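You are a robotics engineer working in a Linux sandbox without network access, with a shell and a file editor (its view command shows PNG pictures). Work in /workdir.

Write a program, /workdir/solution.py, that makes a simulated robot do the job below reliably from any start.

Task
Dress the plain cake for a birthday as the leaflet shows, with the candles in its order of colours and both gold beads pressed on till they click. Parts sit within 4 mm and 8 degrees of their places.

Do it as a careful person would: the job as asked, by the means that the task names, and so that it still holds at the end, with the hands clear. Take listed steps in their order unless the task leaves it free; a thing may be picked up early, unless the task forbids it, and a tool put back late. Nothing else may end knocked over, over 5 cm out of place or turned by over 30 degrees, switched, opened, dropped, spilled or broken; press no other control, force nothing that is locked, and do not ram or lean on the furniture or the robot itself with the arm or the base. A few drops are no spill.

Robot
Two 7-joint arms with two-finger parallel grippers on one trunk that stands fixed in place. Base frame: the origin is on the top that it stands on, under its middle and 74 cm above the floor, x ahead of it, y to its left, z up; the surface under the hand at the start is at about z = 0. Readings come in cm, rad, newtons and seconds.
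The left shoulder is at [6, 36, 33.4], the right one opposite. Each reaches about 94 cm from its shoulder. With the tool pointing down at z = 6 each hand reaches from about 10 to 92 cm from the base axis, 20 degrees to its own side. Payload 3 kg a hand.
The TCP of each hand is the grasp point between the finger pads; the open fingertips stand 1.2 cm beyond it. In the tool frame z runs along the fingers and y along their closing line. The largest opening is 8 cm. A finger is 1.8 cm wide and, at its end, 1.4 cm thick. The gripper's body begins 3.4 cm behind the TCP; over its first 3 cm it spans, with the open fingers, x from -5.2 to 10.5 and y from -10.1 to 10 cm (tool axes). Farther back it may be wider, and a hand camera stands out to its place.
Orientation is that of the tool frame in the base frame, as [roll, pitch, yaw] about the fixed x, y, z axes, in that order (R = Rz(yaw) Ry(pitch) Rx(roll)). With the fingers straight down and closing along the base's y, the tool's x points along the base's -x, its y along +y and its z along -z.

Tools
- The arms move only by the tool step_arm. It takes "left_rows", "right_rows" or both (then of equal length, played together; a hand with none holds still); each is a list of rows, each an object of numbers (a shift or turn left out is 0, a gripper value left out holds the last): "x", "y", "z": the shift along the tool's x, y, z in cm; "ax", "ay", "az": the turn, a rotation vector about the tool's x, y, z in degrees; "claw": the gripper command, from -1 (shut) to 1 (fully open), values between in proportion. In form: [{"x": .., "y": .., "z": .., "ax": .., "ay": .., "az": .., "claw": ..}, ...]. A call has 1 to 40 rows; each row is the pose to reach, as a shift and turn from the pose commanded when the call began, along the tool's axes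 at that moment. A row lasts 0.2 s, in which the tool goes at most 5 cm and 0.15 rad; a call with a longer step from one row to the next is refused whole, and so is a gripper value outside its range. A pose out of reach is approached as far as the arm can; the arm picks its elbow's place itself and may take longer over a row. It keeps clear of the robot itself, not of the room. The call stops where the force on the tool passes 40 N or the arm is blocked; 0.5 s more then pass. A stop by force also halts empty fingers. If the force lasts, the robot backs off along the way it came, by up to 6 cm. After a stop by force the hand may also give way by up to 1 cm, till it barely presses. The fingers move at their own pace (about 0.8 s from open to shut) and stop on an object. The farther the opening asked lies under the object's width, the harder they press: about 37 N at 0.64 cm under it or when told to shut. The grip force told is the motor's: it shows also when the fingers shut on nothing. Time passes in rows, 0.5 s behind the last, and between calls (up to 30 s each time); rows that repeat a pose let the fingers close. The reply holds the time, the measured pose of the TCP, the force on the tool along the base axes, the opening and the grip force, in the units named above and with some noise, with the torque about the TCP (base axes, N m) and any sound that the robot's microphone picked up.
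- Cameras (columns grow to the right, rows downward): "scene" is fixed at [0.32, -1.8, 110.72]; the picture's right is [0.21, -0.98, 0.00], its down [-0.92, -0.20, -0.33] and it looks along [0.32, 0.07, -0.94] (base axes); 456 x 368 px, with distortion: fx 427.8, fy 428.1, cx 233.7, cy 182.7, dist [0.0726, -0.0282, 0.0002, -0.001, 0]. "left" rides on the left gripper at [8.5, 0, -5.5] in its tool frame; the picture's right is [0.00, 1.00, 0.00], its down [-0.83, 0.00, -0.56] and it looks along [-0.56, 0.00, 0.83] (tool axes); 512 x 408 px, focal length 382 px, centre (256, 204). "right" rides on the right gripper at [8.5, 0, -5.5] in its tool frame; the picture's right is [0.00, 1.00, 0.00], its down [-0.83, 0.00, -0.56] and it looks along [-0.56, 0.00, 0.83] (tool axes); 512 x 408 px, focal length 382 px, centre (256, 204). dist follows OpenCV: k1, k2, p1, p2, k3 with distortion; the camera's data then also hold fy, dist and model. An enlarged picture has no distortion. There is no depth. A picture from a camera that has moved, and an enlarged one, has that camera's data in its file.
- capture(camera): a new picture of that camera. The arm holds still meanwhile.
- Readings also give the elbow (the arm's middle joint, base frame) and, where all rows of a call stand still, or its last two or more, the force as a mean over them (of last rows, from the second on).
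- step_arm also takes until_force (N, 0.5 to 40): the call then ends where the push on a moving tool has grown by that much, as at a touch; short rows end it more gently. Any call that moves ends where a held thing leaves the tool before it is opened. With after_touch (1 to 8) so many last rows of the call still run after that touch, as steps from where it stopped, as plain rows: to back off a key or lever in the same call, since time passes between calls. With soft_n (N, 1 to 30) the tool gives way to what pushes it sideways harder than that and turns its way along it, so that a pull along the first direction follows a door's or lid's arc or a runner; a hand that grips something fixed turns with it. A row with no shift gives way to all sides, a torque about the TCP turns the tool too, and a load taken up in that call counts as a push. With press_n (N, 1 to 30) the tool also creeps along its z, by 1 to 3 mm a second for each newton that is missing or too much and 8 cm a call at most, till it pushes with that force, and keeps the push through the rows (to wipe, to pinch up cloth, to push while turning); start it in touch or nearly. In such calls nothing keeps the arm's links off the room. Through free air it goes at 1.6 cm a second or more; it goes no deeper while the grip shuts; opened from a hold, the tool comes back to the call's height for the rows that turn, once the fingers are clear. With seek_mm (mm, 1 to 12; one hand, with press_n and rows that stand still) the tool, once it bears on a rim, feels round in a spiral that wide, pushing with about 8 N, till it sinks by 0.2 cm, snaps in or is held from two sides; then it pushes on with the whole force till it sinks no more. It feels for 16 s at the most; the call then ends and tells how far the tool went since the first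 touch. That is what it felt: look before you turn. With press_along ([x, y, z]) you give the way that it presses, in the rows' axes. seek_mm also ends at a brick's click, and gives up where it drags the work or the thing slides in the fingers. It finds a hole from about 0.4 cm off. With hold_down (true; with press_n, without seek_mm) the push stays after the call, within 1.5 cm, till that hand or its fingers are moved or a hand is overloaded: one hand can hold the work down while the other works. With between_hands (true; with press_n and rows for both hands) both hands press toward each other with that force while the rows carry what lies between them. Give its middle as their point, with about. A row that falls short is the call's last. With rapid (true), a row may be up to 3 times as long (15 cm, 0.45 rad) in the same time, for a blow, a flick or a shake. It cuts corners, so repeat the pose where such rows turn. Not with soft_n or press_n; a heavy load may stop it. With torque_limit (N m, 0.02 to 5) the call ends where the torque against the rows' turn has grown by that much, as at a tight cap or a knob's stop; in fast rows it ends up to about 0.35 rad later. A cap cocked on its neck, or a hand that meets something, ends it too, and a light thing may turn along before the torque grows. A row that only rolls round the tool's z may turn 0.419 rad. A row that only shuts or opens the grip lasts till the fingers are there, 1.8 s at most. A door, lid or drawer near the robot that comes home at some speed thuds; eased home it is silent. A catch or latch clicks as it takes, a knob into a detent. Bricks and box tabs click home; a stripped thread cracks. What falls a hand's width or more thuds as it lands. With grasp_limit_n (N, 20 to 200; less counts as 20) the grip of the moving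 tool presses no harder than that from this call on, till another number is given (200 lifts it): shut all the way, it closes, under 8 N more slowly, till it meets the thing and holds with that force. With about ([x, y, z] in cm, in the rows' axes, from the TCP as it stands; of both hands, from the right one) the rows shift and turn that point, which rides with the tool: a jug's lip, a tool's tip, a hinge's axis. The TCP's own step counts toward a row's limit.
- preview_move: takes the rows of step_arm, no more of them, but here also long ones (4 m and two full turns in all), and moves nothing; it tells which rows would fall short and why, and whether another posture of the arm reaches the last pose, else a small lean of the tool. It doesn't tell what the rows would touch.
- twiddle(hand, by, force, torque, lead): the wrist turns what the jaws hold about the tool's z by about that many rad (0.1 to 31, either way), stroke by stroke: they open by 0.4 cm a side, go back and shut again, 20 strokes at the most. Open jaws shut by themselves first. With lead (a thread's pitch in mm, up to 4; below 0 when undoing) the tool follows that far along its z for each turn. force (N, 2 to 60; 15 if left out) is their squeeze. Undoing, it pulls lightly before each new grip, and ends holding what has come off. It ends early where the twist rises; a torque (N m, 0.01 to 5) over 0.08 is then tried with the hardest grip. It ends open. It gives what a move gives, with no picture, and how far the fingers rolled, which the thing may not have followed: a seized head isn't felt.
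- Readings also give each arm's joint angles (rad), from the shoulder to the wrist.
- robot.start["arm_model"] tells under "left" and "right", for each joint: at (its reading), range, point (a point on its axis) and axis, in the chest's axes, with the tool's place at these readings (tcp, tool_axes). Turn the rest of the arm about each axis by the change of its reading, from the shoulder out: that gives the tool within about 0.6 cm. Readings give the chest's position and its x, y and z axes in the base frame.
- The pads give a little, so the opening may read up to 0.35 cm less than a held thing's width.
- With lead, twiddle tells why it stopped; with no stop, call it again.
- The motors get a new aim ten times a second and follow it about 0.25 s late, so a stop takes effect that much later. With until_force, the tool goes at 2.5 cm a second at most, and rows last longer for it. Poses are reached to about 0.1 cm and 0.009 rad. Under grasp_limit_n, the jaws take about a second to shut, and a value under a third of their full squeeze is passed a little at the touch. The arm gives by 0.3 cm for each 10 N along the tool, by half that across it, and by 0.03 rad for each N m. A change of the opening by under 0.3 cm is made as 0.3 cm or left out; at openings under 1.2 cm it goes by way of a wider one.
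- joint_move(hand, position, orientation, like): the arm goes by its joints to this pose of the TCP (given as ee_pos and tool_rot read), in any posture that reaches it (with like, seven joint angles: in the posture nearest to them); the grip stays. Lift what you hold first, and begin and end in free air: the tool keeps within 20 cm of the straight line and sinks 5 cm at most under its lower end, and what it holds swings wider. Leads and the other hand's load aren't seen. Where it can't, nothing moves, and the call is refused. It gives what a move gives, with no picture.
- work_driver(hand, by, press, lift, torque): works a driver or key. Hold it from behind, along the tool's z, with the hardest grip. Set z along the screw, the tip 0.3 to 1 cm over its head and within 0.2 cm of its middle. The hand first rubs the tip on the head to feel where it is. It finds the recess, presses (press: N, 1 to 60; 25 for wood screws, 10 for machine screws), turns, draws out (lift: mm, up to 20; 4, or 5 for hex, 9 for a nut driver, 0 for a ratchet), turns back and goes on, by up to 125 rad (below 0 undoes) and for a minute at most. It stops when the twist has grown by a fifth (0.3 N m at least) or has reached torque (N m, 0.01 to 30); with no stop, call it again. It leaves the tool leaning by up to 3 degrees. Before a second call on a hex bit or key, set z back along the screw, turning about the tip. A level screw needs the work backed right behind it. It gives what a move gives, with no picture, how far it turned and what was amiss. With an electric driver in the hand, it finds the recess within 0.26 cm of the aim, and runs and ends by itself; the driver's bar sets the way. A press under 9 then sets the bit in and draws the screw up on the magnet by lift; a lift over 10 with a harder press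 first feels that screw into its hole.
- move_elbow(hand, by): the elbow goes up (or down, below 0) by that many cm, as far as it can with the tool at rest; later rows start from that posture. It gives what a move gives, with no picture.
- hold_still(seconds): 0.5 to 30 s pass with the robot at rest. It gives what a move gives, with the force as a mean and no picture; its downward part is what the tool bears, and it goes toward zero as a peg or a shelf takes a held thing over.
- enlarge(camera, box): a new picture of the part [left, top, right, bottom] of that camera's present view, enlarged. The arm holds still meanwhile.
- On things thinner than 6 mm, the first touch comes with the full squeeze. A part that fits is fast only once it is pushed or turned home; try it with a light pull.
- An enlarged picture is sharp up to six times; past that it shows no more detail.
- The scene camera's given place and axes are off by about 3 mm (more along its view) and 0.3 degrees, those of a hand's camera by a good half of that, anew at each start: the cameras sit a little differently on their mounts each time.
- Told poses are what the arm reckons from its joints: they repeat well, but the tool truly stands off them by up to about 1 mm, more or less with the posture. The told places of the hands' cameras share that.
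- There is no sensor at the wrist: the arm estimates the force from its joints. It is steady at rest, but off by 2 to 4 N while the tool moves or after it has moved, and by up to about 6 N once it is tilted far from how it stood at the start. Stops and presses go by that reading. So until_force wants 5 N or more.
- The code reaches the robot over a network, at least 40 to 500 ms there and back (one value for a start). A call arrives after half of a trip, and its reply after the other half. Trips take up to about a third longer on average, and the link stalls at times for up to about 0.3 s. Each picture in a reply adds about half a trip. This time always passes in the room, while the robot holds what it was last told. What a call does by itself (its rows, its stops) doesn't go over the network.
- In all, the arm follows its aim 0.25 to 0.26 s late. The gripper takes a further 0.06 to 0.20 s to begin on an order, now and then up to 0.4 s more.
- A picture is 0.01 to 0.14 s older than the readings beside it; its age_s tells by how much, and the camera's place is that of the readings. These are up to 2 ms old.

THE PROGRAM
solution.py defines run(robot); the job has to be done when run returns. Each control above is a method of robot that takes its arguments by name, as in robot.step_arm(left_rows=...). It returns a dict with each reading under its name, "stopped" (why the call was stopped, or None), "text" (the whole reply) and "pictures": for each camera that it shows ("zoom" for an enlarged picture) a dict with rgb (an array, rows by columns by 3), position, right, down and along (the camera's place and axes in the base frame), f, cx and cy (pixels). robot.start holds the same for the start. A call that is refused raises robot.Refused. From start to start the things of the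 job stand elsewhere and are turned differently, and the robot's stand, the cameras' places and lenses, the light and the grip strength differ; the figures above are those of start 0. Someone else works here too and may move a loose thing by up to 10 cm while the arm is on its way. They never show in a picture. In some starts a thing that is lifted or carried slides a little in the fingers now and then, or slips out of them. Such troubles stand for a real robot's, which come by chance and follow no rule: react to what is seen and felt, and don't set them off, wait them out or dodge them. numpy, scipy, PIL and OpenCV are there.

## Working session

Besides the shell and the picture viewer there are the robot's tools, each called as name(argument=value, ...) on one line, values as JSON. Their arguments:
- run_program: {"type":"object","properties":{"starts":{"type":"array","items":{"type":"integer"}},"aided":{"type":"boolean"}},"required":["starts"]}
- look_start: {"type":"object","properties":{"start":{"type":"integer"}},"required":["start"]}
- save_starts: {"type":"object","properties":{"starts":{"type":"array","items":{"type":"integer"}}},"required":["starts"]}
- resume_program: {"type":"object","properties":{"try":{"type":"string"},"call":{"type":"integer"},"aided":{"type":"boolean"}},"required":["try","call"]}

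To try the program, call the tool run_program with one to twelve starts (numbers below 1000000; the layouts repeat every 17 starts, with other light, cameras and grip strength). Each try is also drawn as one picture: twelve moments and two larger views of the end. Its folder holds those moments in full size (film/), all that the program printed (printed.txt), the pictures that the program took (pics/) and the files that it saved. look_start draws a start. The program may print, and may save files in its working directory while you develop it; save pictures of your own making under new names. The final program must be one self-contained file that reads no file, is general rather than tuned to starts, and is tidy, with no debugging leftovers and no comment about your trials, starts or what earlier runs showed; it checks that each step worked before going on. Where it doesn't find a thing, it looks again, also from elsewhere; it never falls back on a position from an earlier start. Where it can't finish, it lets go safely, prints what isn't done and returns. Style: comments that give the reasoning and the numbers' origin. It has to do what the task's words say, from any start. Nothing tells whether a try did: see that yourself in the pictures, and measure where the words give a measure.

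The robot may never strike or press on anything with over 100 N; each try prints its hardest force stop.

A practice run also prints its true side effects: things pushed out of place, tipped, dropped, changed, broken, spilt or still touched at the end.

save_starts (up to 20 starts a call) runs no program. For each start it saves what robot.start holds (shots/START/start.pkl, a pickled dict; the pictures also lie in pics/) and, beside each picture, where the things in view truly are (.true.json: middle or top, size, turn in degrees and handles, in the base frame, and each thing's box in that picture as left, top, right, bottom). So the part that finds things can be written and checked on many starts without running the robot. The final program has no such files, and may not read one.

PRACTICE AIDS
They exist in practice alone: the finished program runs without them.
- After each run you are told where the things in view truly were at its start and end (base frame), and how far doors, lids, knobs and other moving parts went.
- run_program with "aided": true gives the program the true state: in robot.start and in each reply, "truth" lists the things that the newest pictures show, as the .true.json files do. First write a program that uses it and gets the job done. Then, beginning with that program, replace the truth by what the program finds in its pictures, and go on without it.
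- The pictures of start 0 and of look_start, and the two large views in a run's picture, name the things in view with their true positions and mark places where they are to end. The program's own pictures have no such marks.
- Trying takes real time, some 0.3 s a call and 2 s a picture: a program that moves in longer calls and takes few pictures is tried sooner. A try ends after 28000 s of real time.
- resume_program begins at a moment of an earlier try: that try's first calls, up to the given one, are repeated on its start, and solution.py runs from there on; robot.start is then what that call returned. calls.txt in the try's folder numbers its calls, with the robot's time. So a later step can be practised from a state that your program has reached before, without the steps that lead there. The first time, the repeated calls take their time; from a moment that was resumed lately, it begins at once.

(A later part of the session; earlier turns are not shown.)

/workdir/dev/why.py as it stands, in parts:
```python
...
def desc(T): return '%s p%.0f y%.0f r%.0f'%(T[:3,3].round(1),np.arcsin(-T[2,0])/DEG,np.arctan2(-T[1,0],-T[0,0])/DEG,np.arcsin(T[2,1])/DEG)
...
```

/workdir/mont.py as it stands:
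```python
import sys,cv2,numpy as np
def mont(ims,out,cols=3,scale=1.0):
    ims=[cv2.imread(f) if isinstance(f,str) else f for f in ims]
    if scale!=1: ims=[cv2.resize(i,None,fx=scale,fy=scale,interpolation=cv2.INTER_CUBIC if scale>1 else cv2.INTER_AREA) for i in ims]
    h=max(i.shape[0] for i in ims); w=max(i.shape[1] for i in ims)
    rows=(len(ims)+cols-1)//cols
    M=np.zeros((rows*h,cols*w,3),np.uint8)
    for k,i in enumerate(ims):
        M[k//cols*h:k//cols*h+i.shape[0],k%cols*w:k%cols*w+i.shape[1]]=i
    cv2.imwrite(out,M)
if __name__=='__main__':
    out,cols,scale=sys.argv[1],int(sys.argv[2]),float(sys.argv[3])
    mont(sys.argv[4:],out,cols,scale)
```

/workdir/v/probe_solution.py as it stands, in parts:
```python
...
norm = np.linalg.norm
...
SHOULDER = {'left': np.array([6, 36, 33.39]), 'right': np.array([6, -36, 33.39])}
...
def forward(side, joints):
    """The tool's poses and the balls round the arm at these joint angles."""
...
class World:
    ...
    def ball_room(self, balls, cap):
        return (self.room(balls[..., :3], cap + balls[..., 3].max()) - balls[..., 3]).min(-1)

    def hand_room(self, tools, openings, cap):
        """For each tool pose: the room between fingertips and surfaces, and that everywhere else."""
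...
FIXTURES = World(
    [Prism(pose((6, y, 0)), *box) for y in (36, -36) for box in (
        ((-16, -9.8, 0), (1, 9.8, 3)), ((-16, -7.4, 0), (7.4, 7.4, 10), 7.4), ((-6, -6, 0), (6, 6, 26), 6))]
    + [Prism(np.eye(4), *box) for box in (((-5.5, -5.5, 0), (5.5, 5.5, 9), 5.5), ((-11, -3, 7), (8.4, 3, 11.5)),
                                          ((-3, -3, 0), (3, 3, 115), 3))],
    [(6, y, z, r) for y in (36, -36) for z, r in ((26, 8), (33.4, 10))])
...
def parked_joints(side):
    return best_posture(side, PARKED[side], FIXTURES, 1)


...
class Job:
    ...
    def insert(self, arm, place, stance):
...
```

```bash
cd /workdir; cat src/p6_scene.py; cat dev/lib.py; cat dev/why.py
```

```text
# ---------------------------------------------------------------- the scene

# The robot's two pedestals and shoulders, and the mast between them.
FIXTURES = World(
    [Prism(pose((6, y, 0)), *box) for y in (36, -36) for box in (
        ((-16, -9.8, 0), (1, 9.8, 3)), ((-16, -7.4, 0), (7.4, 7.4, 10), 7.4), ((-6, -6, 0), (6, 6, 26), 6))]
    + [Prism(np.eye(4), *box) for box in (((-5.5, -5.5, 0), (5.5, 5.5, 9), 5.5), ((-11, -3, 7), (8.4, 3, 11.5)),
                                          ((-3, -3, 0), (3, 3, 115), 3))],
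    [(6, y, z, r) for y in (36, -36) for z, r in ((26, 8), (33.4, 10))])


def tints(rgb):
    logs = np.log(np.asarray(rgb, np.float32) + 6)
    return logs[..., :2] - logs[..., 1:]


def tint_at(view, points):
    """The median colour at those of the points that the view shows."""
    pixels = view.project(points)
    column, row = np.round(pixels[view.shows(pixels)]).astype(int).T
    return np.median(tints(view.rgb[row, column]), 0) if len(row) else np.array(TINTS['wood'])


def nearest_colour(tint, colours):
    return min(colours, key=lambda colour: norm(tint - TINTS[colour]))


def colour_mask(view, colour):
    """Pixels whose colour lies within 30 degrees of the named one's hue and is not washed out."""
    tint = tints(cv2.GaussianBlur(view.rgb, (0, 0), 0.8))
    along = tint @ unit(TINTS[colour])
    return (along > 0.14) & (along > np.cos(30 * DEG) * norm(tint, axis=2))


def patches(view, colour, height, gap):
    """The rectangles round large patches of a colour at a height, bridging gaps of so many cm: (pose, half sizes)."""
    mask = cv2.morphologyEx(colour_mask(view, colour).astype(np.uint8), cv2.MORPH_OPEN, np.ones((2, 2), np.uint8))
    count, labels = cv2.connectedComponents(cv2.dilate(mask, None, iterations=int(gap * view.f / view.eye[2] / 2)))
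    found = []
    for label in range(1, count):
        points = view.on_level(np.argwhere((labels == label) & (mask > 0))[:, ::-1], height)
        middle, size, angle = cv2.minAreaRect(points[:, :2].astype(np.float32))
        if max(size) > 12 and len(points) > 300:
            found.append((pose((*middle, 0), turn_z(angle * DEG)), np.array(size) / 2))
    return sorted(found, key=lambda patch: -patch[1].prod())


def rosette_ring(view):
    """Where a ring of pink as wide as the cake's rim shows best."""
    cell = 0.25
    x, y = np.meshgrid(*(np.arange(-40, 40, cell) + view.eye[i] for i in (0, 1)))
    pixels = view.project(np.stack([x, y, np.full_like(x, 8.0)], -1)).astype(np.float32)
    tint = tints(view.rgb)
    pink = cv2.remap(np.clip(tint[..., 0] - tint[..., 1], 0, 0.3), pixels, None, cv2.INTER_LINEAR)
    off_ring = np.abs(np.hypot(*np.mgrid[-44:45, -44:45]) * cell - RIM_RADIUS)
    ring, beside = off_ring < 0.4, (off_ring > 0.9) & (off_ring < 1.5)
    score = cv2.filter2D(pink, -1, ring / ring.sum() - beside / beside.sum())
    best = np.unravel_index(np.argmax(score), score.shape)
    return np.array([x[best], y[best], 0])


def standing_out(view, colour, scale):
    """How much more each place has of a colour than its surroundings; scale is in pixels per cm."""
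    near, around = cv2.GaussianBlur(view.rgb, (0, 0), 0.2 * scale), cv2.medianBlur(view.rgb, 2 * int(3 * scale) + 1)
    if colour == 'white':
        # On wood and on the boards alike, white shows in whichever channel the ground lacks most.
        gain = np.log((near.min(2) + 6.0) / (around.min(2) + 6.0))
        return np.minimum(gain, 3 * (norm(tints(around), axis=2) - norm(tints(near), axis=2)) + 0.1)
    near, around, hue = tints(near), tints(around), unit(TINTS[colour])
    return np.minimum((near - around) @ hue, 2 * near @ hue - norm(near, axis=2))


def uprightness(view, banner):
    """How much better the banner's words match their pattern the right way up than upside down, from -1 to 1."""
    def strokes(ink):
        return unit(ink - cv2.blur(ink[None], (9, 1))[0])

    side = np.sign(apply(inverse(banner.T), view.eye)[1])
    x, z = np.meshgrid(np.linspace(-4.8, 4.8, len(BANNER_INK)), np.linspace(0.9, 2.1, 13))
    seen = []
    for shift in np.linspace(-0.2, 0.2, 9):
        points = apply(banner.T, np.stack([shift - side * x, 0 * x + side * 0.15, z], -1))
        green = cv2.remap(view.rgb[..., 1].astype(float), view.project(points).astype(np.float32), None, cv2.INTER_LINEAR)
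        seen.append(strokes(green.mean(0)))
    return (seen @ strokes(BANNER_INK)).max() - (seen @ strokes(BANNER_INK[::-1])).max()


# How far a thing that is nudged over a surface may shift and turn.
NUDGED = (0.3, 0.3, 0.03), np.array([1.5, 1.5, 4]) * DEG


class Thing:
    """Something whose pose is followed from picture to picture. sway tells about which axes it can turn."""

    def __init__(self, estimate, sway=np.ones(3)):
        self.estimate, self.sway, self.eye = estimate, sway, np.zeros(3)

    def follow(self, view, screens, stray=None):
        """Updates the pose from a new view and tells whether the thing is there.

        The arm's own error changes with its posture, by up to a millimetre, so a view from elsewhere loosens what is
        known. stray holds the (shift, tilt) sigmas of a second guess, for a thing that has been nudged.
        """
        drift = 0.01 + 0.06 * min(norm(view.eye - self.eye) / 20, 1)
        guesses = [self.estimate.loosened(drift, drift * 3 * DEG * self.sway).favoured(0.5)]
        guesses += [self.estimate.loosened(stray[0], stray[1] * self.sway).favoured(0)] if stray else []
        fit = best_fits(guesses, view, 2, screens)[0]
        if fit.support < 0.4:
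            return False
        self.estimate, self.eye = fit, view.eye
        return True


class Part(Thing):
    def __init__(self, kind, colour, estimate, racked=False):
        super().__init__(estimate)
        self.kind, self.colour, self.racked = kind, colour, racked
        self.place, self.failures, self.clicked = None, 0, False
        self.origin, self.crowded = estimate.T, True     # where it was picked up, and whether that was a tight spot

    def balls(self):
        return moved_balls(self.estimate.T, self.kind.balls)


class Scene:
    """What is known of the things on the table. A part that is being carried is not among them."""

    def __init__(self, camera):
        self.cake = self.leaflet = self.tray = None
        self.camera, self.boards, self.parts, self.barred = camera, {}, [], []

    def world(self, without=None):
        # The leaflet's stand nearly touches the wall, 13 cm behind the sheet's middle.
        wall = self.leaflet.centre[0] + 12 if self.leaflet else 64
        prisms = [Prism(np.eye(4), (wall, -150, 0), (wall + 30, 150, 150))]
        balls = [(*self.camera, 7)] + [part.balls() for part in self.parts if part is not without]
        if self.tray is not None:
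            prisms += [Prism(self.tray, (*-TRAY_HALF + inset, 0), (*TRAY_HALF - inset, top), 1.2)
                       for inset, top in ((0, TRAY_TOP), (1, TOWEL_TOP))]
        if self.leaflet:
            prisms.append(Prism(self.leaflet.T, (-21.5, -1, -16), (21.5, 30.7, 0.3)))
        else:
            prisms.append(Prism(np.eye(4), (30, -70, 0), (76, 70, 27)))
        if self.cake:
            foot = pose(self.cake.estimate.centre * (1, 1, 0))
            prisms += [Prism(foot, (-r, -r, 0), (r, r, top), r) for r, top in ((9.4, CAKE_TOP), (11.8, 0.5))]
            balls.append(moved_balls(foot, ROSETTES))
        for board, T in self.boards.items():
            prisms += [Prism(T, *box) for box in [board.PLATE] + board.racks]
            balls.append(moved_balls(T, board.pegs))
        return FIXTURES + World(prisms, np.vstack(balls), self.barred)

    def screens(self, without=None):
        out = [(part.kind.shape, part.estimate.T) for part in self.parts if part is not without]
        out += [(board.shape, T) for board, T in self.boards.items()]
        out += [(TRAY, self.tray)] if self.tray is not None else []
        return out + ([(CAKE_BULK, self.cake.estimate.T)] if self.cake else [])

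    def is_taken(self, centre, without=None):
        return any(norm(part.estimate.centre - centre) < 1 for part in self.parts if part is not without)

    def surface(self, place):
        """The point of the topmost surface at this x and y."""
        probe = place * (1, 1, 0) + np.outer(np.arange(0.05, 30, 0.1), EZ)
        return probe[np.argmax(self.world().room_to_prisms(probe, 1) > 0)] - 0.05 * EZ

    def settled(self, estimate, kind):
        """A loose part's estimate, told that its lowest point lies on what is under it. That fixes its distance."""
        tilt = angle_between(estimate.T[:3, 2], EZ)
        rest = min(np.array(kind.rests) * DEG, key=lambda rest: abs(rest - tilt))
        # A bead shows its tilt only to some 5 degrees, but it has few ways to rest.
        if kind is BEAD and abs(rest - tilt) < 12 * DEG:
            R = turn_z(kind.heading(estimate.T)) @ turn_y(rest)
            estimate = Estimate.about(kind.shape, pose(estimate.centre - R @ kind.shape.centre, R), (0.04, 0.04, 0.15),
                                      np.array([0.3, 0.3, 2]) * DEG)
        skin = apply(estimate.T, kind.skin)
        floor = np.zeros(len(skin))
        for prism in self.world().prisms:
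            # Only tops that are level and surely under the point count: their edges are known to 3 mm.
            over = skin * (1, 1, 0) + EZ * prism.high[2] + 0.3 * np.array([EX, -EX, EY, -EY])[:, None]
            under = (prism.distance(over.reshape(-1, 3)) < 0.01).reshape(4, -1).all(0)
            floor = np.where(under & (prism.high[2] < skin[:, 2] + 0.5), np.maximum(floor, prism.high[2]), floor)
        lowest = np.argmin(skin[:, 2] - floor)
        if abs(skin[lowest, 2] - floor[lowest]) > 0.45:
            return estimate
        return estimate.with_point_at(skin[lowest], floor[lowest], 0.04)

    def grounded(self, part):
        """A part's pose, raised if the pictures put it a little into what it lies on."""
        T, world = part.estimate.T, self.world(without=part)
        lifts = np.arange(0, 0.5, 0.02)
        clear = world.room_to_prisms(apply(T, part.kind.skin) + lifts[:, None, None] * EZ, 1).min(1) > 0
        return T if part.racked else shifted(T, EZ * max(lifts[np.argmax(clear)] - 0.02, 0))

    def fit_cake(self, view, middle):
        """Lays the pattern of holes over the cake at every turn. What is on the cake has moved with it."""
        seated = [part for part in self.parts if part.place]
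        shape = cake_top([Lathe(solid.profile, solid.at + apply(inverse(self.cake.estimate.T), part.estimate.T[:3, 3]))
                          for part in seated for solid in part.kind.shape.solids[:2]])
        guesses = [Estimate.about(shape, pose(middle, turn_z(yaw)), (0.25, 0.25, 0.1), (0.002, 0.002, 3 * DEG))
                   for yaw in np.arange(0, 360, 4) * DEG]
        fit = best_fits(guesses, view, 6)[0]
        if fit.support > 0.34:
            for part in seated:
                part.estimate = part.estimate.moved(fit.T @ inverse(self.cake.estimate.T)).loosened(0.1)
            self.cake = Thing(Estimate(cake_top(), fit.T, fit.spread), sway=EZ)
        return fit.support > 0.34

    def fit_board(self, view, T):
        """Finds which board a patch is and how it is turned. Returns that board, or None."""
        fits = []
        for board, quarter in itertools.product(BOARDS, range(4)):
            guess = Estimate.about(board.shape, T @ pose(rotation=turn_z(quarter * np.pi / 2)), (0.4, 0.4, 0.05),
                                   (0.001, 0.001, 2 * DEG))
            fits.append((best_fits([guess], view, 1)[0], board))
        fit, board = max(fits, key=lambda entry: entry[0].evidence)
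        if fit.support < 0.45:
            return None
        self.boards[board] = fit.T
        return board

    def take_stock(self, view, board):
        """Notes what stands in a board's rack."""
        fit = Estimate.about(board.shape, self.boards[board], (0.15, 0.15, 0.05), (0.001, 0.001, DEG)).fitted([view])
        self.boards[board] = fit.T
        self.parts = [part for part in self.parts if not (part.racked and part.kind is board.kind)]
        for slot in apply(fit.T, board.slots):
            guess = Estimate.about(board.kind.shape, pose(slot), (0.1, 0.1, 0.05), (DEG, DEG, 0), pivot=slot + EZ)
            found = best_fits([guess], view, 1, self.screens())[0]
            tint = tint_at(view, apply(found.T, np.outer(np.linspace(4, 6, 9), EZ)))
            if found.support > 0.4 and nearest_colour(tint, TINTS) != 'teal':
                self.parts.append(Part(board.kind, nearest_colour(tint, board.kind.colours), found, racked=True))

    def fit_tray(self, view, T):
        guesses = [Estimate.about(TRAY, T @ pose(rotation=turn_z(yaw)), (0.3, 0.3, 0.05), (0.001, 0.001, 2 * DEG))
                   for yaw in (0, np.pi / 2)]
        self.tray = best_fits(guesses, view, 2)[0].T

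    def spots(self, view, colour, cake_weight):
        """Places that stand out in a colour and are not accounted for, the likeliest first."""
        scale = view.f / view.eye[2]
        score = standing_out(view, colour, scale).astype(np.float32)
        rows, columns = np.mgrid[:score.shape[0]:4, :score.shape[1]:4]
        ground = view.on_level(np.stack([columns, rows], -1).reshape(-1, 2), 2)
        covered = view.screens[0][0].hides(view.screens[0][1], ground, view.eye)
        covered = cv2.dilate(covered.reshape(rows.shape).astype(np.uint8), None, iterations=3).ravel() > 0
        tall = World([prism for prism in self.world().prisms
                      if prism in FIXTURES.prisms or prism.high[2] > 3.5 and prism.half[2] != CAKE_TOP / 2])
        for share in np.linspace(0, 0.5, 12):
            covered |= tall.room_to_prisms(ground + share * (view.eye - ground), 1) < 0.5
        weight = np.where(covered, 0, 1.0)
        if self.cake:
            # The cake and its foil are full of gleams and pink, so they come last.
            for height in (0, 4, 8):
                level = view.eye + (ground - view.eye) * (view.eye[2] - height) / (view.eye[2] - 2)
                on_cake = norm((level - self.cake.estimate.centre)[:, :2], axis=1) < (9.6 if height else 12)
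                weight[on_cake] = np.minimum(weight[on_cake], cake_weight)
        score *= cv2.resize(weight.reshape(rows.shape), score.shape[::-1], interpolation=cv2.INTER_NEAREST)
        while True:
            for ball in np.vstack([part.balls() for part in self.parts] + [np.zeros((0, 4))]):
                middle = np.round(view.project(ball[:3])).astype(int).tolist()
                cv2.circle(score, middle, int((ball[3] + 0.35) * view.pixels_per_cm(ball[:3])) + 1, 0, -1)
            peak = np.unravel_index(np.argmax(score), score.shape)
            if score[peak] < 0.07:
                return
            labels = cv2.connectedComponents(cv2.dilate((score > 0.4 * score[peak]).astype(np.uint8), None))[1]
            patch = labels == labels[peak]
            middle = np.array(cv2.minAreaRect(np.argwhere(patch)[:, ::-1].astype(np.float32))[0])
            score[cv2.dilate(patch.astype(np.uint8), None, iterations=2) > 0] = 0
            for height in (CAKE_TOP, 3.2, 0.8, 0):
                place = self.surface(view.on_level(middle, height + 1.3))
                if place[2] > height - 0.1:
                    yield place
                    break

    def identify(self, view, kind, place, part=None):
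        """The poses in which a loose part near this place may lie, each unlike the others, the likeliest first."""
        def guess(T, tilt, shift):
            sway = np.array([1, 1, 0]) * (10 if tilt in kind.leans or kind is HOLDER else 3) + EZ * 8
            # An upright bead shows no hole, so it has fewer edges to speak for it.
            favour = 0.7 if kind is BEAD and tilt == 0 else 0
            return Estimate.about(kind.shape, T, (shift, shift, 0.35), sway * DEG).favoured(favour)

        guesses, screens = [], self.screens(part)
        for tilt, showy in itertools.product(kind.rests + kind.leans, kind.showy):
            count = np.clip(9 * kind.shape.reach * (np.sin(tilt * DEG) if kind.round else 1), 1, 60)
            for azimuth in np.linspace(0, 2 * np.pi, int(round(max(count, 18 * np.sin(tilt * DEG)))), endpoint=False):
                T = kind.resting(place, azimuth, tilt * DEG)
                guesses.append(guess(shifted(T, -T[:3, :3] @ showy * (1, 1, 0)), tilt, 0.5))
        fits = best_fits(guesses, view, 14, screens)
        # With place and heading now known closely, each rest gets another chance, as does the pose known before.
        # A long part's sides agree wherever it is laid along its length, so it is tried all along.
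        place, heading = self.surface(fits[0].centre), kind.heading(fits[0].T)
        slides = np.arange(-4, 4.1, 0.8) if kind.shape.reach > 3 else [0]
        guesses = [guess(kind.resting(place + slide * direction(heading, np.pi / 2), heading + turned, tilt * DEG),
                         tilt, 0.2) for tilt in kind.rests for turned in (0, np.pi) for slide in slides]
        guesses += [part.estimate.loosened(0.2, 3 * DEG).favoured(0)] if part else []
        rivals = []
        for fit in sorted(fits + best_fits(guesses, view, 6, screens), key=lambda fit: -fit.evidence):
            if all(angle_between(fit.T[:3, 2], rival.T[:3, 2]) > 15 * DEG for rival in rivals):
                rivals.append(fit)
        return rivals[:5]


import sys,glob,pickle,time,os
sys.path.insert(0,'/workdir'); sys.path.insert(0,'/workdir/dev')
from mont import mont
for _f in sorted(glob.glob('/workdir/src/p*.py')): exec(compile(open(_f).read(),_f,'exec'))
np.set_printoptions(precision=3, suppress=True, linewidth=150)
def ds(i): return pickle.load(open('/workdir/data/L%d.pkl'%i,'rb'))
def rawview(p,fix=np.eye(4)):
    R=np.stack([p['right'],p['down'],p['along']],1); R=Rotation.from_matrix(R).as_matrix()
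    return View(p['rgb'],pose(p['position'],R)@fix,p['f'],(p['cx']-0.5,p['cy']-0.5))
def loadpic(f):
    import json
    d=json.load(open(f[:-4]+'.json')); d={k:(np.array(v) if isinstance(v,list) else v) for k,v in d.items()}
    d['rgb']=cv2.imread(f)[:,:,::-1].copy(); return d
def draw(view,ests,screens=(),k=1,crop=None,text=None):
    im=np.ascontiguousarray(view.rgb[:,:,::-1])
    im=cv2.resize(im,None,fx=k,fy=k,interpolation=cv2.INTER_CUBIC)
    for e in (ests if isinstance(ests,list) else [ests]):
        _,px,n,w,_=e.in_view(view,screens)
        for p in px: cv2.circle(im,tuple(np.round(((p+.5)*k-.5)*16).astype(int)),16,(0,0,255),-1,cv2.LINE_AA,4)
    if crop:
        c=(view.project(e.centre)+.5)*k
        im=cv2.getRectSubPix(im,(crop,crop),(float(round(c[0]))+.5*(1-crop%2),float(round(c[1]))+.5*(1-crop%2)))
    if text: cv2.putText(im,text,(2,12),0,0.42,(255,0,0),1)
    return im
def lastrun():
    return sorted(glob.glob('/workdir/runs/*'),key=lambda s:int(os.path.basename(s).split('_')[0]))[-1]
from cases import *
import collections,sys
np.set_printoptions(precision=2,suppress=True,linewidth=200)
def setup(c):
    job=job_of(c['scene']); part=job.scene.parts[c['part']]
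    if 'at' in c: part.estimate=Estimate.about(part.kind.shape,c['at'],.05,.01); part.origin=c['at']
    return job,part,Planner(job.scene,part,c['goal'],[])
def plot(job,part,R=22):
    c=part.estimate.centre; x,y=np.meshgrid(np.linspace(R,-R,440)+c[0],np.linspace(R,-R,440)+c[1],indexing='ij'); im=np.full(x.shape+(3,),255,np.uint8); w=job.scene.world()
    for z,col in ((0.3,(200,200,160)),(1.5,(150,200,150)),(3.0,(100,160,220)),(6,(60,60,220)),(12,(120,0,120))):
        p=np.stack([x,y,0*x+z],-1); m=w.room_to_prisms(p,1)<=0
        for b in w.balls:
            if abs(b[2]-z)<b[3]+0.5: m|=np.hypot(x-b[0],y-b[1])<b[3]
        im[m]=col
    for b in part.balls(): cv2.circle(im,(int((R-(b[1]-c[1]))*220/R),int((R-(b[0]-c[0]))*220/R)),int(b[3]*220/R),(0,0,0),-1)
    return im
def reason(st,side,r,sp):
    """line of checked() at which it gave up"""
    seen=[]
    def tr(f,ev,a):
        if f.f_code.co_name!='checked': return None
        def l(f,ev,a):
            if ev=='line':
                t=open(f.f_code.co_filename).read().split('\n'); x=t[f.f_lineno-1].strip()
                if x in('continue','return None'): seen.append(t[f.f_lineno-2].strip()[3:14])
            return l
        return l
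    sys.settrace(tr); ok=st.checked(side,r,sp); sys.settrace(None)
    return 'ok' if ok else '|'.join(dict.fromkeys(seen))
def desc(T): return '%s p%.0f y%.0f r%.0f'%(T[:3,3].round(1),np.arcsin(-T[2,0])/DEG,np.arctan2(-T[1,0],-T[0,0])/DEG,np.arcsin(T[2,1])/DEG)
def why(c):
    job,part,pl=setup(c); kind=part.kind; T=job.scene.grounded(part); print(c['run'],c['n'],kind.name,part.estimate.centre.round(1),'tilt %.0f'%(angle_between(T[:3,2],EZ)/DEG),'crowded',part.crowded,'places',np.array(pl.open_places)[:,:2].tolist())
    for name,grips,TT in (('proper',kind.grips,kind.squared(T)),('rough',pl.roomy_grips(T),T)):
        st=Stances(pl.world,kind,TT,grips,1.5); room=st.world.hand_room(st.tools.reshape(-1,4,4),st.openings.repeat(st.tools.shape[1]),2)
        print(' ',name,len(grips.cost),'tips',(room[0]>.12).sum(),'hand',(room.min(0)>.12).sum(),{s:int(np.isfinite(st.costs[s]).sum()) for s in SHOULDER},end=' ')
        for s in SHOULDER: print(s,dict(collections.Counter(reason(st,s,r,sp) for r,sp in cheapest(st.costs[s],40))),end='; ')
        print()
    t=time.time(); p=pl.picking() or pl.rough_picking()
    print('  plan',p and (p[0],bool(p[1].rough),desc(p[2].tool),'w%.2f o%.2f'%(p[1].width,p[1].opening),p[2].away,pl.world.hand_room(p[2].tool[None],p[1].opening,2).ravel()),'%.0fs'%(time.time()-t))
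    return plot(job,part)
if __name__=='__main__':
    ims=[why(case(a.split(':')[0],'picking',int(a.split(':')[1]))) for a in sys.argv[1:]]
    cv2.imwrite('/workdir/v/p.png',np.hstack(ims))
```

```bash
cd /workdir; cat src/p4_parts.py
```

```text
# ---------------------------------------------------------------- the things of the job
# All sizes are measured from the things. Each has z up and its origin under its middle, as it is to stand.

# Colours as (log red / green, log green / blue), which light and shade leave nearly unchanged.
TINTS = {'white': (0, 0), 'gold': (0.25, 0.9), 'pink': (0.45, -0.15), 'teal': (-0.45, 0.03), 'wood': (0.13, 0.21),
         'red': (0.85, 0.07), 'yellow': (0.16, 0.97), 'green': (-0.75, 0.55), 'blue': (-0.57, -0.54),
         'purple': (0.31, -0.65)}
CANDLE_COLOURS = ('red', 'yellow', 'green', 'blue', 'purple')


def cake_top(solids=()):
    """The pink rings round the cake's holes, and what stands on it."""
    rings = [((*hole, 7.52), radius) for hole in POLE_HOLES + HOLDER_HOLES for radius in (0.83, 0.52)]
    return Shape((0, 0, CAKE_TOP), 0.08, 0.15, solids, circles=rings)


def rectangle(x0, x1, y0, y1, z):
    return [(x0, y0, z), (x1, y0, z), (x1, y1, z), (x0, y1, z), (x0, y0, z)]


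POLE_PROFILE = [
    (0, 0, 0, 0), (0.1, 0, 0.5, 0), (0.3, 0.6, 0, 0), (0.3, 2.3, 0.3, 0), (0.75, 2.3, 0.6, 0), (0.75, 2.6, 0.6, 0),
    (0.3, 2.6, 0.3, 0), (0.3, 9.5, 0.3, 0), (0.65, 9.5, 0.6, 0), (0.65, 10.8, 0.6, 0), (0.3, 10.8, 0.3, 0),
    (0.3, 14.88, 0.3, 0), (0.18, 15, 0.5, 0), (0, 15, 0, 0)]
SLEEVE_PROFILE = [(0.36, 0, 1, 0), (0.65, 0, 0.7, 0), (0.65, 3, 0.7, 0), (0.36, 3, 1, 0), (0.36, 0, 1, 0)]
# On both faces of the banner's web: its two long edges, and both edges of the printed frame but for the corners.
BANNER_LINES = [line for y in (-0.15, 0.15) for side in (-1, 1) for line in (
    *([(-x, y, 1.5 + side * z), (x, y, 1.5 + side * z)] for x, z in ((5.35, 1.5), (4.9, 1.295), (4.9, 1.195))),
    *([(side * x, y, 0.5), (side * x, y, 2.5)] for x in (5.22, 5.12)))]
# How much of the height of "HAPPY BIRTHDAY" is white, in tenths, at each millimetre from left to right.
BANNER_INK = np.array(list(
    '0599479925986994399656439975652378962000059968964994699699624996249956993799599638977972378852000'), float)
BEAD_PROFILE = [
    (0, 0.9, 0, 0), (0.33, 0.9, 0, 0), (0.33, 0, 2, 0), (0.6, 0, 0, 0), (0.815, 0.25, 0, 0), (0.855, 0.77, 0, 0),
    (0.845, 1.19, 0, 0), (0.62, 1.56, 0, 0), (0.2, 1.7, 0, 0), (0, 1.71, 0, 0)]
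HOLDER_PROFILE = [
    (0, 0, 0, 0), (0.075, 0, 0.5, 0), (0.24, 0.55, 0, 0), (0.24, 2.11, 0.4, 0), (0.93, 2.11, 0, 0.03),
    (1.03, 2.11, 0.6, 0.03), (1.03, 2.41, 0.6, 0.03), (0.93, 2.41, 0, 0), (0.82, 2.41, 0.4, 0), (0.82, 3.7, 0.7, 0),
    (0.52, 3.7, 1, 0), (0.52, 2.41, 0, 0), (0, 2.41, 0, 0)]
CANDLE_PROFILE = [
    (0, 0, 0, 0), (0.4, 0, 0.5, 0), (0.48, 0.16, 0, 0.03), (0.465, 6.5, 0, 0.02), (0.12, 7.23, 0.3, 0),
    (0.05, 7.23, 0, 0), (0.05, 7.83, 0.5, 0), (0, 7.83, 0, 0)]

# The cake's y points from the arc of holders to the banner. The holders' holes run from left to right.
CAKE_TOP = 7.5
POLE_HOLES = [(-6, 3.6), (6, 3.6)]
HOLDER_HOLES = [(6.2 * np.sin(a * DEG), -6.2 * np.cos(a * DEG)) for a in (-74, -37, 0, 37, 74)]
CAKE_BULK = Shape((0, 0, 3.75), 1, 1, [Lathe([(0, 0, 0, 0), (9.2, 0, 0, 0), (9.2, 7.5, 0, 0), (0, 7.5, 0, 0)])])
# The piped rosettes round its rim.
RIM_RADIUS = 8.55
ROSETTES = np.array([(RIM_RADIUS * np.cos(a), RIM_RADIUS * np.sin(a), 7.7, 0.7) for a in np.arange(0, 360, 5) * DEG])

# The blue tray with the tea towel is no part of the job, but parts may lie hard by it.
TRAY_HALF, TRAY_TOP, TOWEL_TOP = np.array([8.45, 7.5]), 4.0, 4.8
TRAY = Shape((0, 0, TRAY_TOP), 0.2, 0.3, [Block((*-TRAY_HALF + 0.3, 0), (*TRAY_HALF - 0.3, TRAY_TOP))], rough=0.05,
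             chains=[[(*(TRAY_HALF - inset) * (x, y), TRAY_TOP) for inset in insets] for x, y in ((1, 1), (-1, -1))
                     for insets in ([(0, 1), (0, 2 * TRAY_HALF[1] - 1)], [(1, 0), (2 * TRAY_HALF[0] - 1, 0)])])

# The leaflet's sheet, from the middle of its lower edge: A3, with the frames of eight panels, leaning back.
LEAFLET = Shape((0, 15, 0), 0.3, 0.5, rough=0.04, chains=[
    rectangle(-21, 21, 0, 29.7, 0), rectangle(-20, 20, 0.75, 26.75, 0), [(-20, 13.7, 0), (20, 13.7, 0)],
    *([(x, 0.75, 0), (x, 26.75, 0)] for x in (-10, 0, 10))])
LEAFLET_LEAN = 60 * DEG
# The middles of the five candles, from left to right, in its picture of the finished cake.
DRAWN_CANDLES = np.array([(2.64, 7.9, 0), (3.16, 6.9, 0), (4.4, 6.5, 0), (5.92, 6.5, 0), (7.12, 7.1, 0)])


class Grip(NamedTuple):
    """A way to hold a part, or a stack of them."""
    held: np.ndarray        # the part's pose in the tool frame
    width: np.ndarray       # the opening that the part leaves
    opening: np.ndarray     # the opening to come and go with
    cost: np.ndarray
    rough: np.ndarray       # whether the part may shift as the fingers shut, so that it can only be laid down again

    def at(self, index):
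        return Grip(*(field[index] for field in self))


def side_grips(half_thickness, low, high):
    """Grips across a part, between two heights of it, with its axis at any angle in the plane of the pads.

    The pads have to lie on a good length of that stretch, and keep 1.5 mm off anything thicker beside it.
    """
    middle = (low + high) / 2
    half = float(half_thickness(0.0, middle))
    plane = np.stack(np.meshgrid(np.arange(-3, 3.01, 0.1), np.arange(-4, 4, 0.05)), -1).reshape(-1, 2)
    bulges = plane[half_thickness(plane[:, 0], plane[:, 1] + middle) > half + 0.03]
    stretch = np.outer(np.arange(low, high, 0.04) - middle, (0, 1))
    offsets = np.stack(np.meshgrid(np.arange(-9, 10) * 0.1, np.arange(-3, 19) * 0.1), -1).reshape(-1, 1, 2)
    for angle in np.arange(0, 360, 10) * DEG:
        R = turn_y(angle)[::2, ::2]
        near, line = bulges @ R.T + offsets, stretch @ R.T + offsets
        fouled = ((np.abs(near[..., 0]) < PAD_HIGH[0] + 0.15) & (near[..., 1] < PAD_HIGH[1] + 0.15)).any(1)
        inset = np.minimum(line - PAD_LOW, PAD_HIGH - line).min(2)
        length, inset = 0.04 * (inset > 0.1).sum(1), inset.max(1)
        costs = 0.6 / np.clip(length, 0.1, 1.6) + 0.2 / np.clip(inset, 0.1, 0.8) + 0.05 * np.abs(offsets[:, 0, 0])
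        costs[fouled | (length < 0.45) | (inset < 0.3)] = np.inf
        # The best offset, and ever shallower ones for where the table or a neighbour stops the fingertips early.
        outward = offsets[:, 0] @ np.array([(-0.7, 0.7), (0, 1), (0.5, 0.87)]).T
        for best in {np.argmin(costs - weight * way) for way in outward.T for weight in (0, 0.4, 1.2, 5)}:
            if np.isfinite(costs[best]):
                x, z = offsets[best, 0]
                yield Grip(pose((x, 0, z), turn_y(angle)) @ pose(-EZ * middle), 2 * half,
                           2 * half + 1.1, costs[best], False)


def lathe_skin(lathe):
    """Points on the surface, 3 mm apart along the profile."""
    profile = np.stack([lathe.r, lathe.z], 1)
    r, z = np.vstack([along_line(a, b, 0.3)[1:] for a, b in zip(profile, profile[1:])]).T
    return (turn_z(np.arange(12) * np.pi / 6)[:, None] @ np.stack([r, 0 * r, z], 1)[..., None]).reshape(-1, 3) + lathe.at


def lathe_balls(lathe):
    heights = along_line(lathe.low[2], lathe.high[2], 0.4)
    radii = lathe.radius_at(heights[:, None] + np.linspace(-0.2, 0.2, 9)).max(1)
    heights = np.clip(heights, lathe.low[2] + 0.7 * radii, lathe.high[2] - 0.7 * radii)
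    return np.column_stack([np.outer(heights, EZ) + lathe.at, radii])


class Kind:
    """A sort of round part.

    rests are the tilts (degrees) at which it stays put when loose, the handiest first, and leans those at which
    it may be propped; stretches are the (lowest, highest) heights to grip it at; the part goes entry cm deep
    into or over what takes it, and is let go slide cm short of home; squeeze is in N; showy lists the places, from its centre, that may catch the eye;
    swivel is how many degrees it is expected to turn between the pads.
    """
    spins = pose(rotation=turn_z(np.arange(0, 360, 10) * DEG))
    round = True

    def __init__(self, name, colours, shape, rests, leans, stretches, entry, slide=0.08, squeeze=25, showy=(), swivel=3):
        self.name, self.colours, self.shape, self.stretches = name, colours, shape, stretches
        self.rests, self.leans, self.entry, self.slide = rests, leans, entry, slide
        self.squeeze, self.swivel = squeeze, swivel
        self.showy = np.array([(0, 0, 0), *showy], float)
        self.balls, self.skin = self.make_hull()
        # Gleams and blur move the outline of so small a thing by a tenth of a millimetre or so.
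        shape.size_doubt = 0.02

    def make_hull(self):
        return lathe_balls(self.shape.solids[0]), lathe_skin(self.shape.solids[0])

    def make_grips(self):
        def half_thickness(aside, height):
            return np.sqrt(np.maximum(self.shape.solids[0].radius_at(height) ** 2 - aside ** 2, 0))
        return [grip for stretch in self.stretches for grip in side_grips(half_thickness, *stretch)]

    def grips(self):
        """All grips in which the part keeps off the gripper's body."""
        grips = Grip(*map(np.array, zip(*self.make_grips())))
        room = room_to_hand(apply(grips.held, self.balls[:, :3]), 0, HAND[2:]) - self.balls[:, 3]
        return grips.at(room.min(1) > 0.2)

    def between_pads(self, held, margins=(0,)):
        """The least and the greatest y, of a part held so, between pads that are widened by each of the margins."""
        x, y, z = np.moveaxis(apply(held.astype(np.float32), self.skin.astype(np.float32)), -1, 0)
        beyond = np.maximum(np.abs(x) - PAD_HIGH[0], z - PAD_HIGH[1])
        return np.array([[np.where(beyond < margin, y, 9).min(-1) for margin in margins],
                         [np.where(beyond < margin, y, -9).max(-1) for margin in margins]])

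    def centred(self, held):
        """Where the fingers push a part to as they shut."""
        return shifted(held, -EY * np.mean(self.between_pads(held)))

    def rough_grips(self, T, traits):
        """Grips for a part in a tight spot: leaning, askew or off the fingers' middle. An unsafe one costs inf.

        A row of traits, each from -1 to 1, sets the tool's three angles, a point on the part and its place in the pads.
        """
        yaw, pitch, roll, along, x, y, z = traits.T
        R = tool_rotation(3.5 * yaw, (48 * pitch - 8) * DEG) @ turn(np.outer(30 * DEG * roll ** 3, EX))
        cores, offsets = self.cores(), np.stack([0.6 * x, 2.7 * y ** 3, 0.48 + 0.37 * z], 1)
        cores = cores[((along + 1) / 2.001 * len(cores)).astype(int)]
        held = pose(offsets, np.swapaxes(R, 1, 2)) @ pose(-apply(T, cores)) @ T
        (low, high), (inner_low, inner_high), outer = self.between_pads(held, (0, -0.25, 0.25)).swapaxes(0, 1)
        # The hand comes straight down, so the pads also pass what lies above them.
        above = self.between_pads(shifted(held, -R[:, 2] * 0.8), (0.25,))[:, 0]
        opening = 2 * np.maximum(-np.minimum(outer[0], above[0]), np.maximum(outer[1], above[1])) + 0.7
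        # The fingers best shut across the part's axis or along it. Touched slantwise by a pad's edge, it shoots out.
        skew = (np.pi / 4 - np.abs(angle_between(held[:, :3, 2] * np.sign(held[:, 1, 2:3]), EY) - np.pi / 4))
        skew *= self is not BEAD
        on_edge = (high - low) - (inner_high - inner_low) > np.where(skew < 25 * DEG, 0.3, 0.05)
        cost = 0.5 * (high - low) + np.abs(low + high) + np.abs(roll) ** 3 + 4 * skew + norm(offsets[:, ::2], axis=1)
        cost[on_edge | (opening > 7.9) | (high - low > 4)] = np.inf
        return Grip(held, high - low, np.maximum(opening, 1.3), cost, np.ones(len(held), bool))

    def cores(self):
        """Points on the axis, one of which a rough grip has to enclose."""
        return np.outer(np.sort(np.linspace(*np.transpose(self.stretches), 9)[1:-1], None), EZ)

    def resting(self, place, azimuth, tilt):
        return self.standing_on(place, turn_z(azimuth) @ (turn_y(tilt) if self.round else turn(EX * tilt)))

    def heading(self, T):
        """The azimuth with which resting() comes nearest to this pose."""
        return np.arctan2(*T[1::-1, 2 if self.round else 0])

    def standing_on(self, place, R):
        """The pose, turned so, with its centre over a place and its lowest point on it."""
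        return pose(place - R @ self.shape.centre * (1, 1, 0) - EZ * (self.skin @ R[2]).min(), R)

    def squared(self, T):
        """A round part's pose, spun about its axis so that its y is level."""
        if not self.round:
            return T
        return pose(T[:3, 3], turn_z(np.arctan2(T[1, 2], T[0, 2])) @ turn_y(angle_between(T[:3, 2], EZ)))


class BannerKind(Kind):
    """Two sleeves, 12 cm apart along x, and a web between them."""
    spins = pose(rotation=turn_z(np.array([0, np.pi])))
    round = False

    def make_hull(self):
        sleeves = self.shape.solids[:2]
        web = np.array([(x, 0, z, 0.25) for x in np.linspace(-5, 5, 15) for z in (0.3, 1.5, 2.7)])
        faces = [(x, y, z) for x in np.linspace(-5.3, 5.3, 22) for y in (-0.15, 0.15) for z in np.linspace(0, 3, 6)]
        return np.vstack([*map(lathe_balls, sleeves), web]), np.vstack([*map(lathe_skin, sleeves), faces])

    def cores(self):
        return np.array([(x, 0, z) for x in (-6, 6) for z in (0.8, 1.5, 2.2)], float)

    def make_grips(self):
        def half_thickness(aside, height):
            return 0.15 + 0 * (aside + height)
        upright = [grip for stretch in self.stretches for grip in side_grips(half_thickness, *stretch)
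                   if abs(grip.held[2, 2]) > 0.7]
        grips = [grip._replace(held=grip.held @ pose(EX * x), cost=grip.cost + 0.2 * abs(x))
                 for grip in upright for x in (0, 2.5, -2.5)]
        # Lying flat, it is taken by a sleeve's ends: the web would buckle if squeezed edge to edge.
        for x, lean, tilt, depth in itertools.product((-6.3, 6.3), range(0, 360, 15), (-90, 90), (0.5, 0.7, 0.85)):
            held = pose(EZ * depth, turn_y(lean * DEG) @ turn(EX * tilt * DEG)) @ pose((-x, 0, -1.5))
            grips.append(Grip(held, 3, 4, 1 + depth, False))
        return grips


POLE = Kind('pole', ['gold'], Shape((0, 0, 7.5), 0.08, 0.2, [Lathe(POLE_PROFILE)]),
            rests=[90], leans=[0, 80, 100], stretches=[(11.8, 14.8), (5, 8)], entry=2.3,
            showy=[(0, 0, 2.65), (0, 0, -5)])
BANNER = BannerKind('banner', ['pink'], Shape(
    (0, 0, 1.5), 0.1, 0.2, [Lathe(SLEEVE_PROFILE, (x, 0, 0)) for x in (-6, 6)] + [
        Block((-5.4, -0.15, 0), (5.4, 0.15, 3))], chains=BANNER_LINES),
    rests=[0, 90], leans=[15, 75], stretches=[(1.3, 2.9), (0.1, 1.7)], entry=4.2, slide=0.3, showy=[(6, 0, 0)])
# The squeeze has to pass the 25 N that a push fit may take on to the bead. Gripped so hard it hardly turns, and it is
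# so round that a picture would not tell.
BEAD = Kind('bead', ['gold'], Shape((0, 0, 0.85), 0.04, 0.08, [Lathe(BEAD_PROFILE)]),
            rests=[0, 88, 124, 180], leans=[], stretches=[(0.3, 1.2)], entry=0.85, slide=0, squeeze=37, swivel=0.3)
# A holder is let go early, so that the fingertips stay above the rosettes.
HOLDER = Kind('holder', ['white'], Shape((0, 0, 1.85), 0.07, 0.12, [Lathe(HOLDER_PROFILE)]),
              rests=[100, 180], leans=[0, 25, 50, 75, 125, 150], stretches=[(2.45, 3.7), (0.55, 2.1)], entry=2.11,
              slide=0.6)
CANDLE = Kind('candle', CANDLE_COLOURS, Shape((0, 0, 3.6), 0.1, 0.15, [Lathe(CANDLE_PROFILE)]),
              rests=[90], leans=[0, 70, 110], stretches=[(4, 6.4), (0.3, 2.7)], entry=1.3)


class Board:
    """One of the two boards that the parts come on: its racks (their middles in y) and what stands in them."""
    PLATE = (-12.5, -12, 0), (12.5, 12, 0.8)

    def __init__(self, racks, kind, slots, holes=(), pegs=()):
        self.kind, self.slots = kind, np.array(slots, float)
        self.racks = [((-11, y - 1.5, 0.8), (11, y + 1.5, 3.2)) for y in racks]
        self.pegs = np.reshape([(x, y, z, 0.35) for x, y in pegs for z in np.linspace(1, 3, 6)], (-1, 4))
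        blocks = [Block(*rack) for rack in self.racks]
        outlines = [rectangle(low[0], high[0], low[1], high[1], high[2]) for low, high in [self.PLATE] + self.racks]
        self.shape = Shape((0, 0, 0.8), 0.25, 0.4, blocks, outlines, [((x, y, 3.2), 0.33) for x, y in holes])


BOARDS = (Board([7], POLE, [(x, 7, 0.9) for x in (-5, 5)], pegs=[(-6, -1), (6, -1)]),
          Board([4, -6], CANDLE, [(4.4 * k, 4, 0.8) for k in range(-2, 3)], [(4.4 * k, -6) for k in range(-2, 3)]))


Run 036 (aided 2,4,7,9,10,11,14,15,16): all ok but 4 (bead by right base: 'left hand fell short')
```

```bash
cd /workdir; cat > v/k1.py <<'E'
import sys; sys.path.insert(0,'/workdir/dev')
from why import *
print('old',parked_joints('right'),parked_joints('left'))
for q in ([0.8,-0.55,-1.1,2.25,-0.5,1.5,0.3],[0.8,-0.6,-1.15,2.35,-0.5,1.6,0.3],[0.8,-0.65,-1.1,2.3,-0.5,1.5,0.3],[0.8,-0.7,-1.1,2.3,-0.55,1.4,0.3],[0.8,-0.7,-1.1,2.4,-0.55,1.5,0.3],[0.8,-0.6,-1.1,2.2,-0.5,1.3,0.3],[0.8,-0.7,-1.05,2.3,-0.55,1.3,0.3]):
    q=np.array(q)
    for s in ('right','left'):
        T,b=forward(s,q); print(s,q,desc(T),'elbow',b[2,:3].round(0),'wrist',b[6,:3].round(0),'span %.0f'%norm((b[6,:3]+b[7,:3])/2-SHOULDER[s]),'room',FIXTURES.hand_room(T[None],8,9).ravel().round(1),FIXTURES.ball_room(b,9).round(1))
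E
python3 v/k1.py
```

```text
old [-0.45 -0.62 -0.07  2.44 -0.11  1.67 -0.19] [-0.45 -0.62 -0.07  2.44 -0.11  1.67 -0.19]
right [ 0.8  -0.55 -1.1   2.25 -0.5   1.5   0.3 ] [ 42.9 -55.8  33.2] p-16 y-20 r-4 elbow [  2. -51.  62.] wrist [ 41. -51.  56.] span 45 room [9. 9.] 6.0
left [ 0.8  -0.55 -1.1   2.25 -0.5   1.5   0.3 ] [42.9 55.8 33.2] p-16 y20 r4 elbow [ 2. 51. 62.] wrist [40. 61. 55.] span 45 room [9. 9.] 6.0
right [ 0.8  -0.6  -1.15  2.35 -0.5   1.6   0.3 ] [ 37.5 -54.4  29.2] p-27 y-19 r-2 elbow [  1. -52.  61.] wrist [ 39. -52.  52.] span 43 room [9. 9.] 6.0
left [ 0.8  -0.6  -1.15  2.35 -0.5   1.6   0.3 ] [37.5 54.4 29.2] p-27 y19 r2 elbow [ 1. 52. 61.] wrist [38. 62. 51.] span 43 room [9. 9.] 6.0
right [ 0.8  -0.65 -1.1   2.3  -0.5   1.5   0.3 ] [ 41.8 -54.4  32.5] p-16 y-17 r1 elbow [  0. -53.  61.] wrist [ 39. -52.  55.] span 44 room [9. 9.] 6.0
left [ 0.8  -0.65 -1.1   2.3  -0.5   1.5   0.3 ] [41.8 54.4 32.5] p-16 y17 r-1 elbow [ 0. 53. 61.] wrist [39. 62. 54.] span 44 room [9. 9.] 6.0
right [ 0.8  -0.7  -1.1   2.3  -0.55  1.4   0.3 ] [ 44.  -55.4  33.5] p-8 y-16 r3 elbow [ -1. -54.  60.] wrist [ 38. -52.  56.] span 44 room [9. 9.] 6.0
left [ 0.8  -0.7  -1.1   2.3  -0.55  1.4   0.3 ] [44.  55.4 33.5] p-8 y16 r-3 elbow [-1. 54. 60.] wrist [38. 62. 55.] span 44 room [9. 9.] 6.0
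right [ 0.8  -0.7  -1.1   2.4  -0.55  1.5   0.3 ] [ 39.5 -52.6  29.7] p-19 y-13 r1 elbow [ -1. -54.  60.] wrist [ 37. -50.  52.] span 41 room [9. 9.] 6.0
left [ 0.8  -0.7  -1.1   2.4  -0.55  1.5   0.3 ] [39.5 52.6 29.7] p-19 y13 r-1 elbow [-1. 54. 60.] wrist [38. 60. 51.] span 41 room [9. 9.] 6.0
right [ 0.8 -0.6 -1.1  2.2 -0.5  1.3  0.3] [ 48.2 -57.4  36.9] p-1 y-21 r3 elbow [  1. -52.  62.] wrist [ 40. -53.  58.] span 47 room [9. 9.] 6.0
left [ 0.8 -0.6 -1.1  2.2 -0.5  1.3  0.3] [48.2 57.4 36.9] p-1 y21 r-3 elbow [ 1. 52. 62.] wrist [39. 63. 57.] span 47 room [9. 9.] 6.0
right [ 0.8  -0.7  -1.05  2.3  -0.55  1.3   0.3 ] [ 46.8 -53.9  35.6] p-1 y-15 r4 elbow [ -1. -53.  60.] wrist [ 38. -51.  57.] span 44 room [9. 9.] 6.0
left [ 0.8  -0.7  -1.05  2.3  -0.55  1.3   0.3 ] [46.8 53.9 35.6] p-1 y15 r-4 elbow [-1. 53. 60.] wrist [38. 61. 56.] span 44 room [9. 9.] 6.0
```

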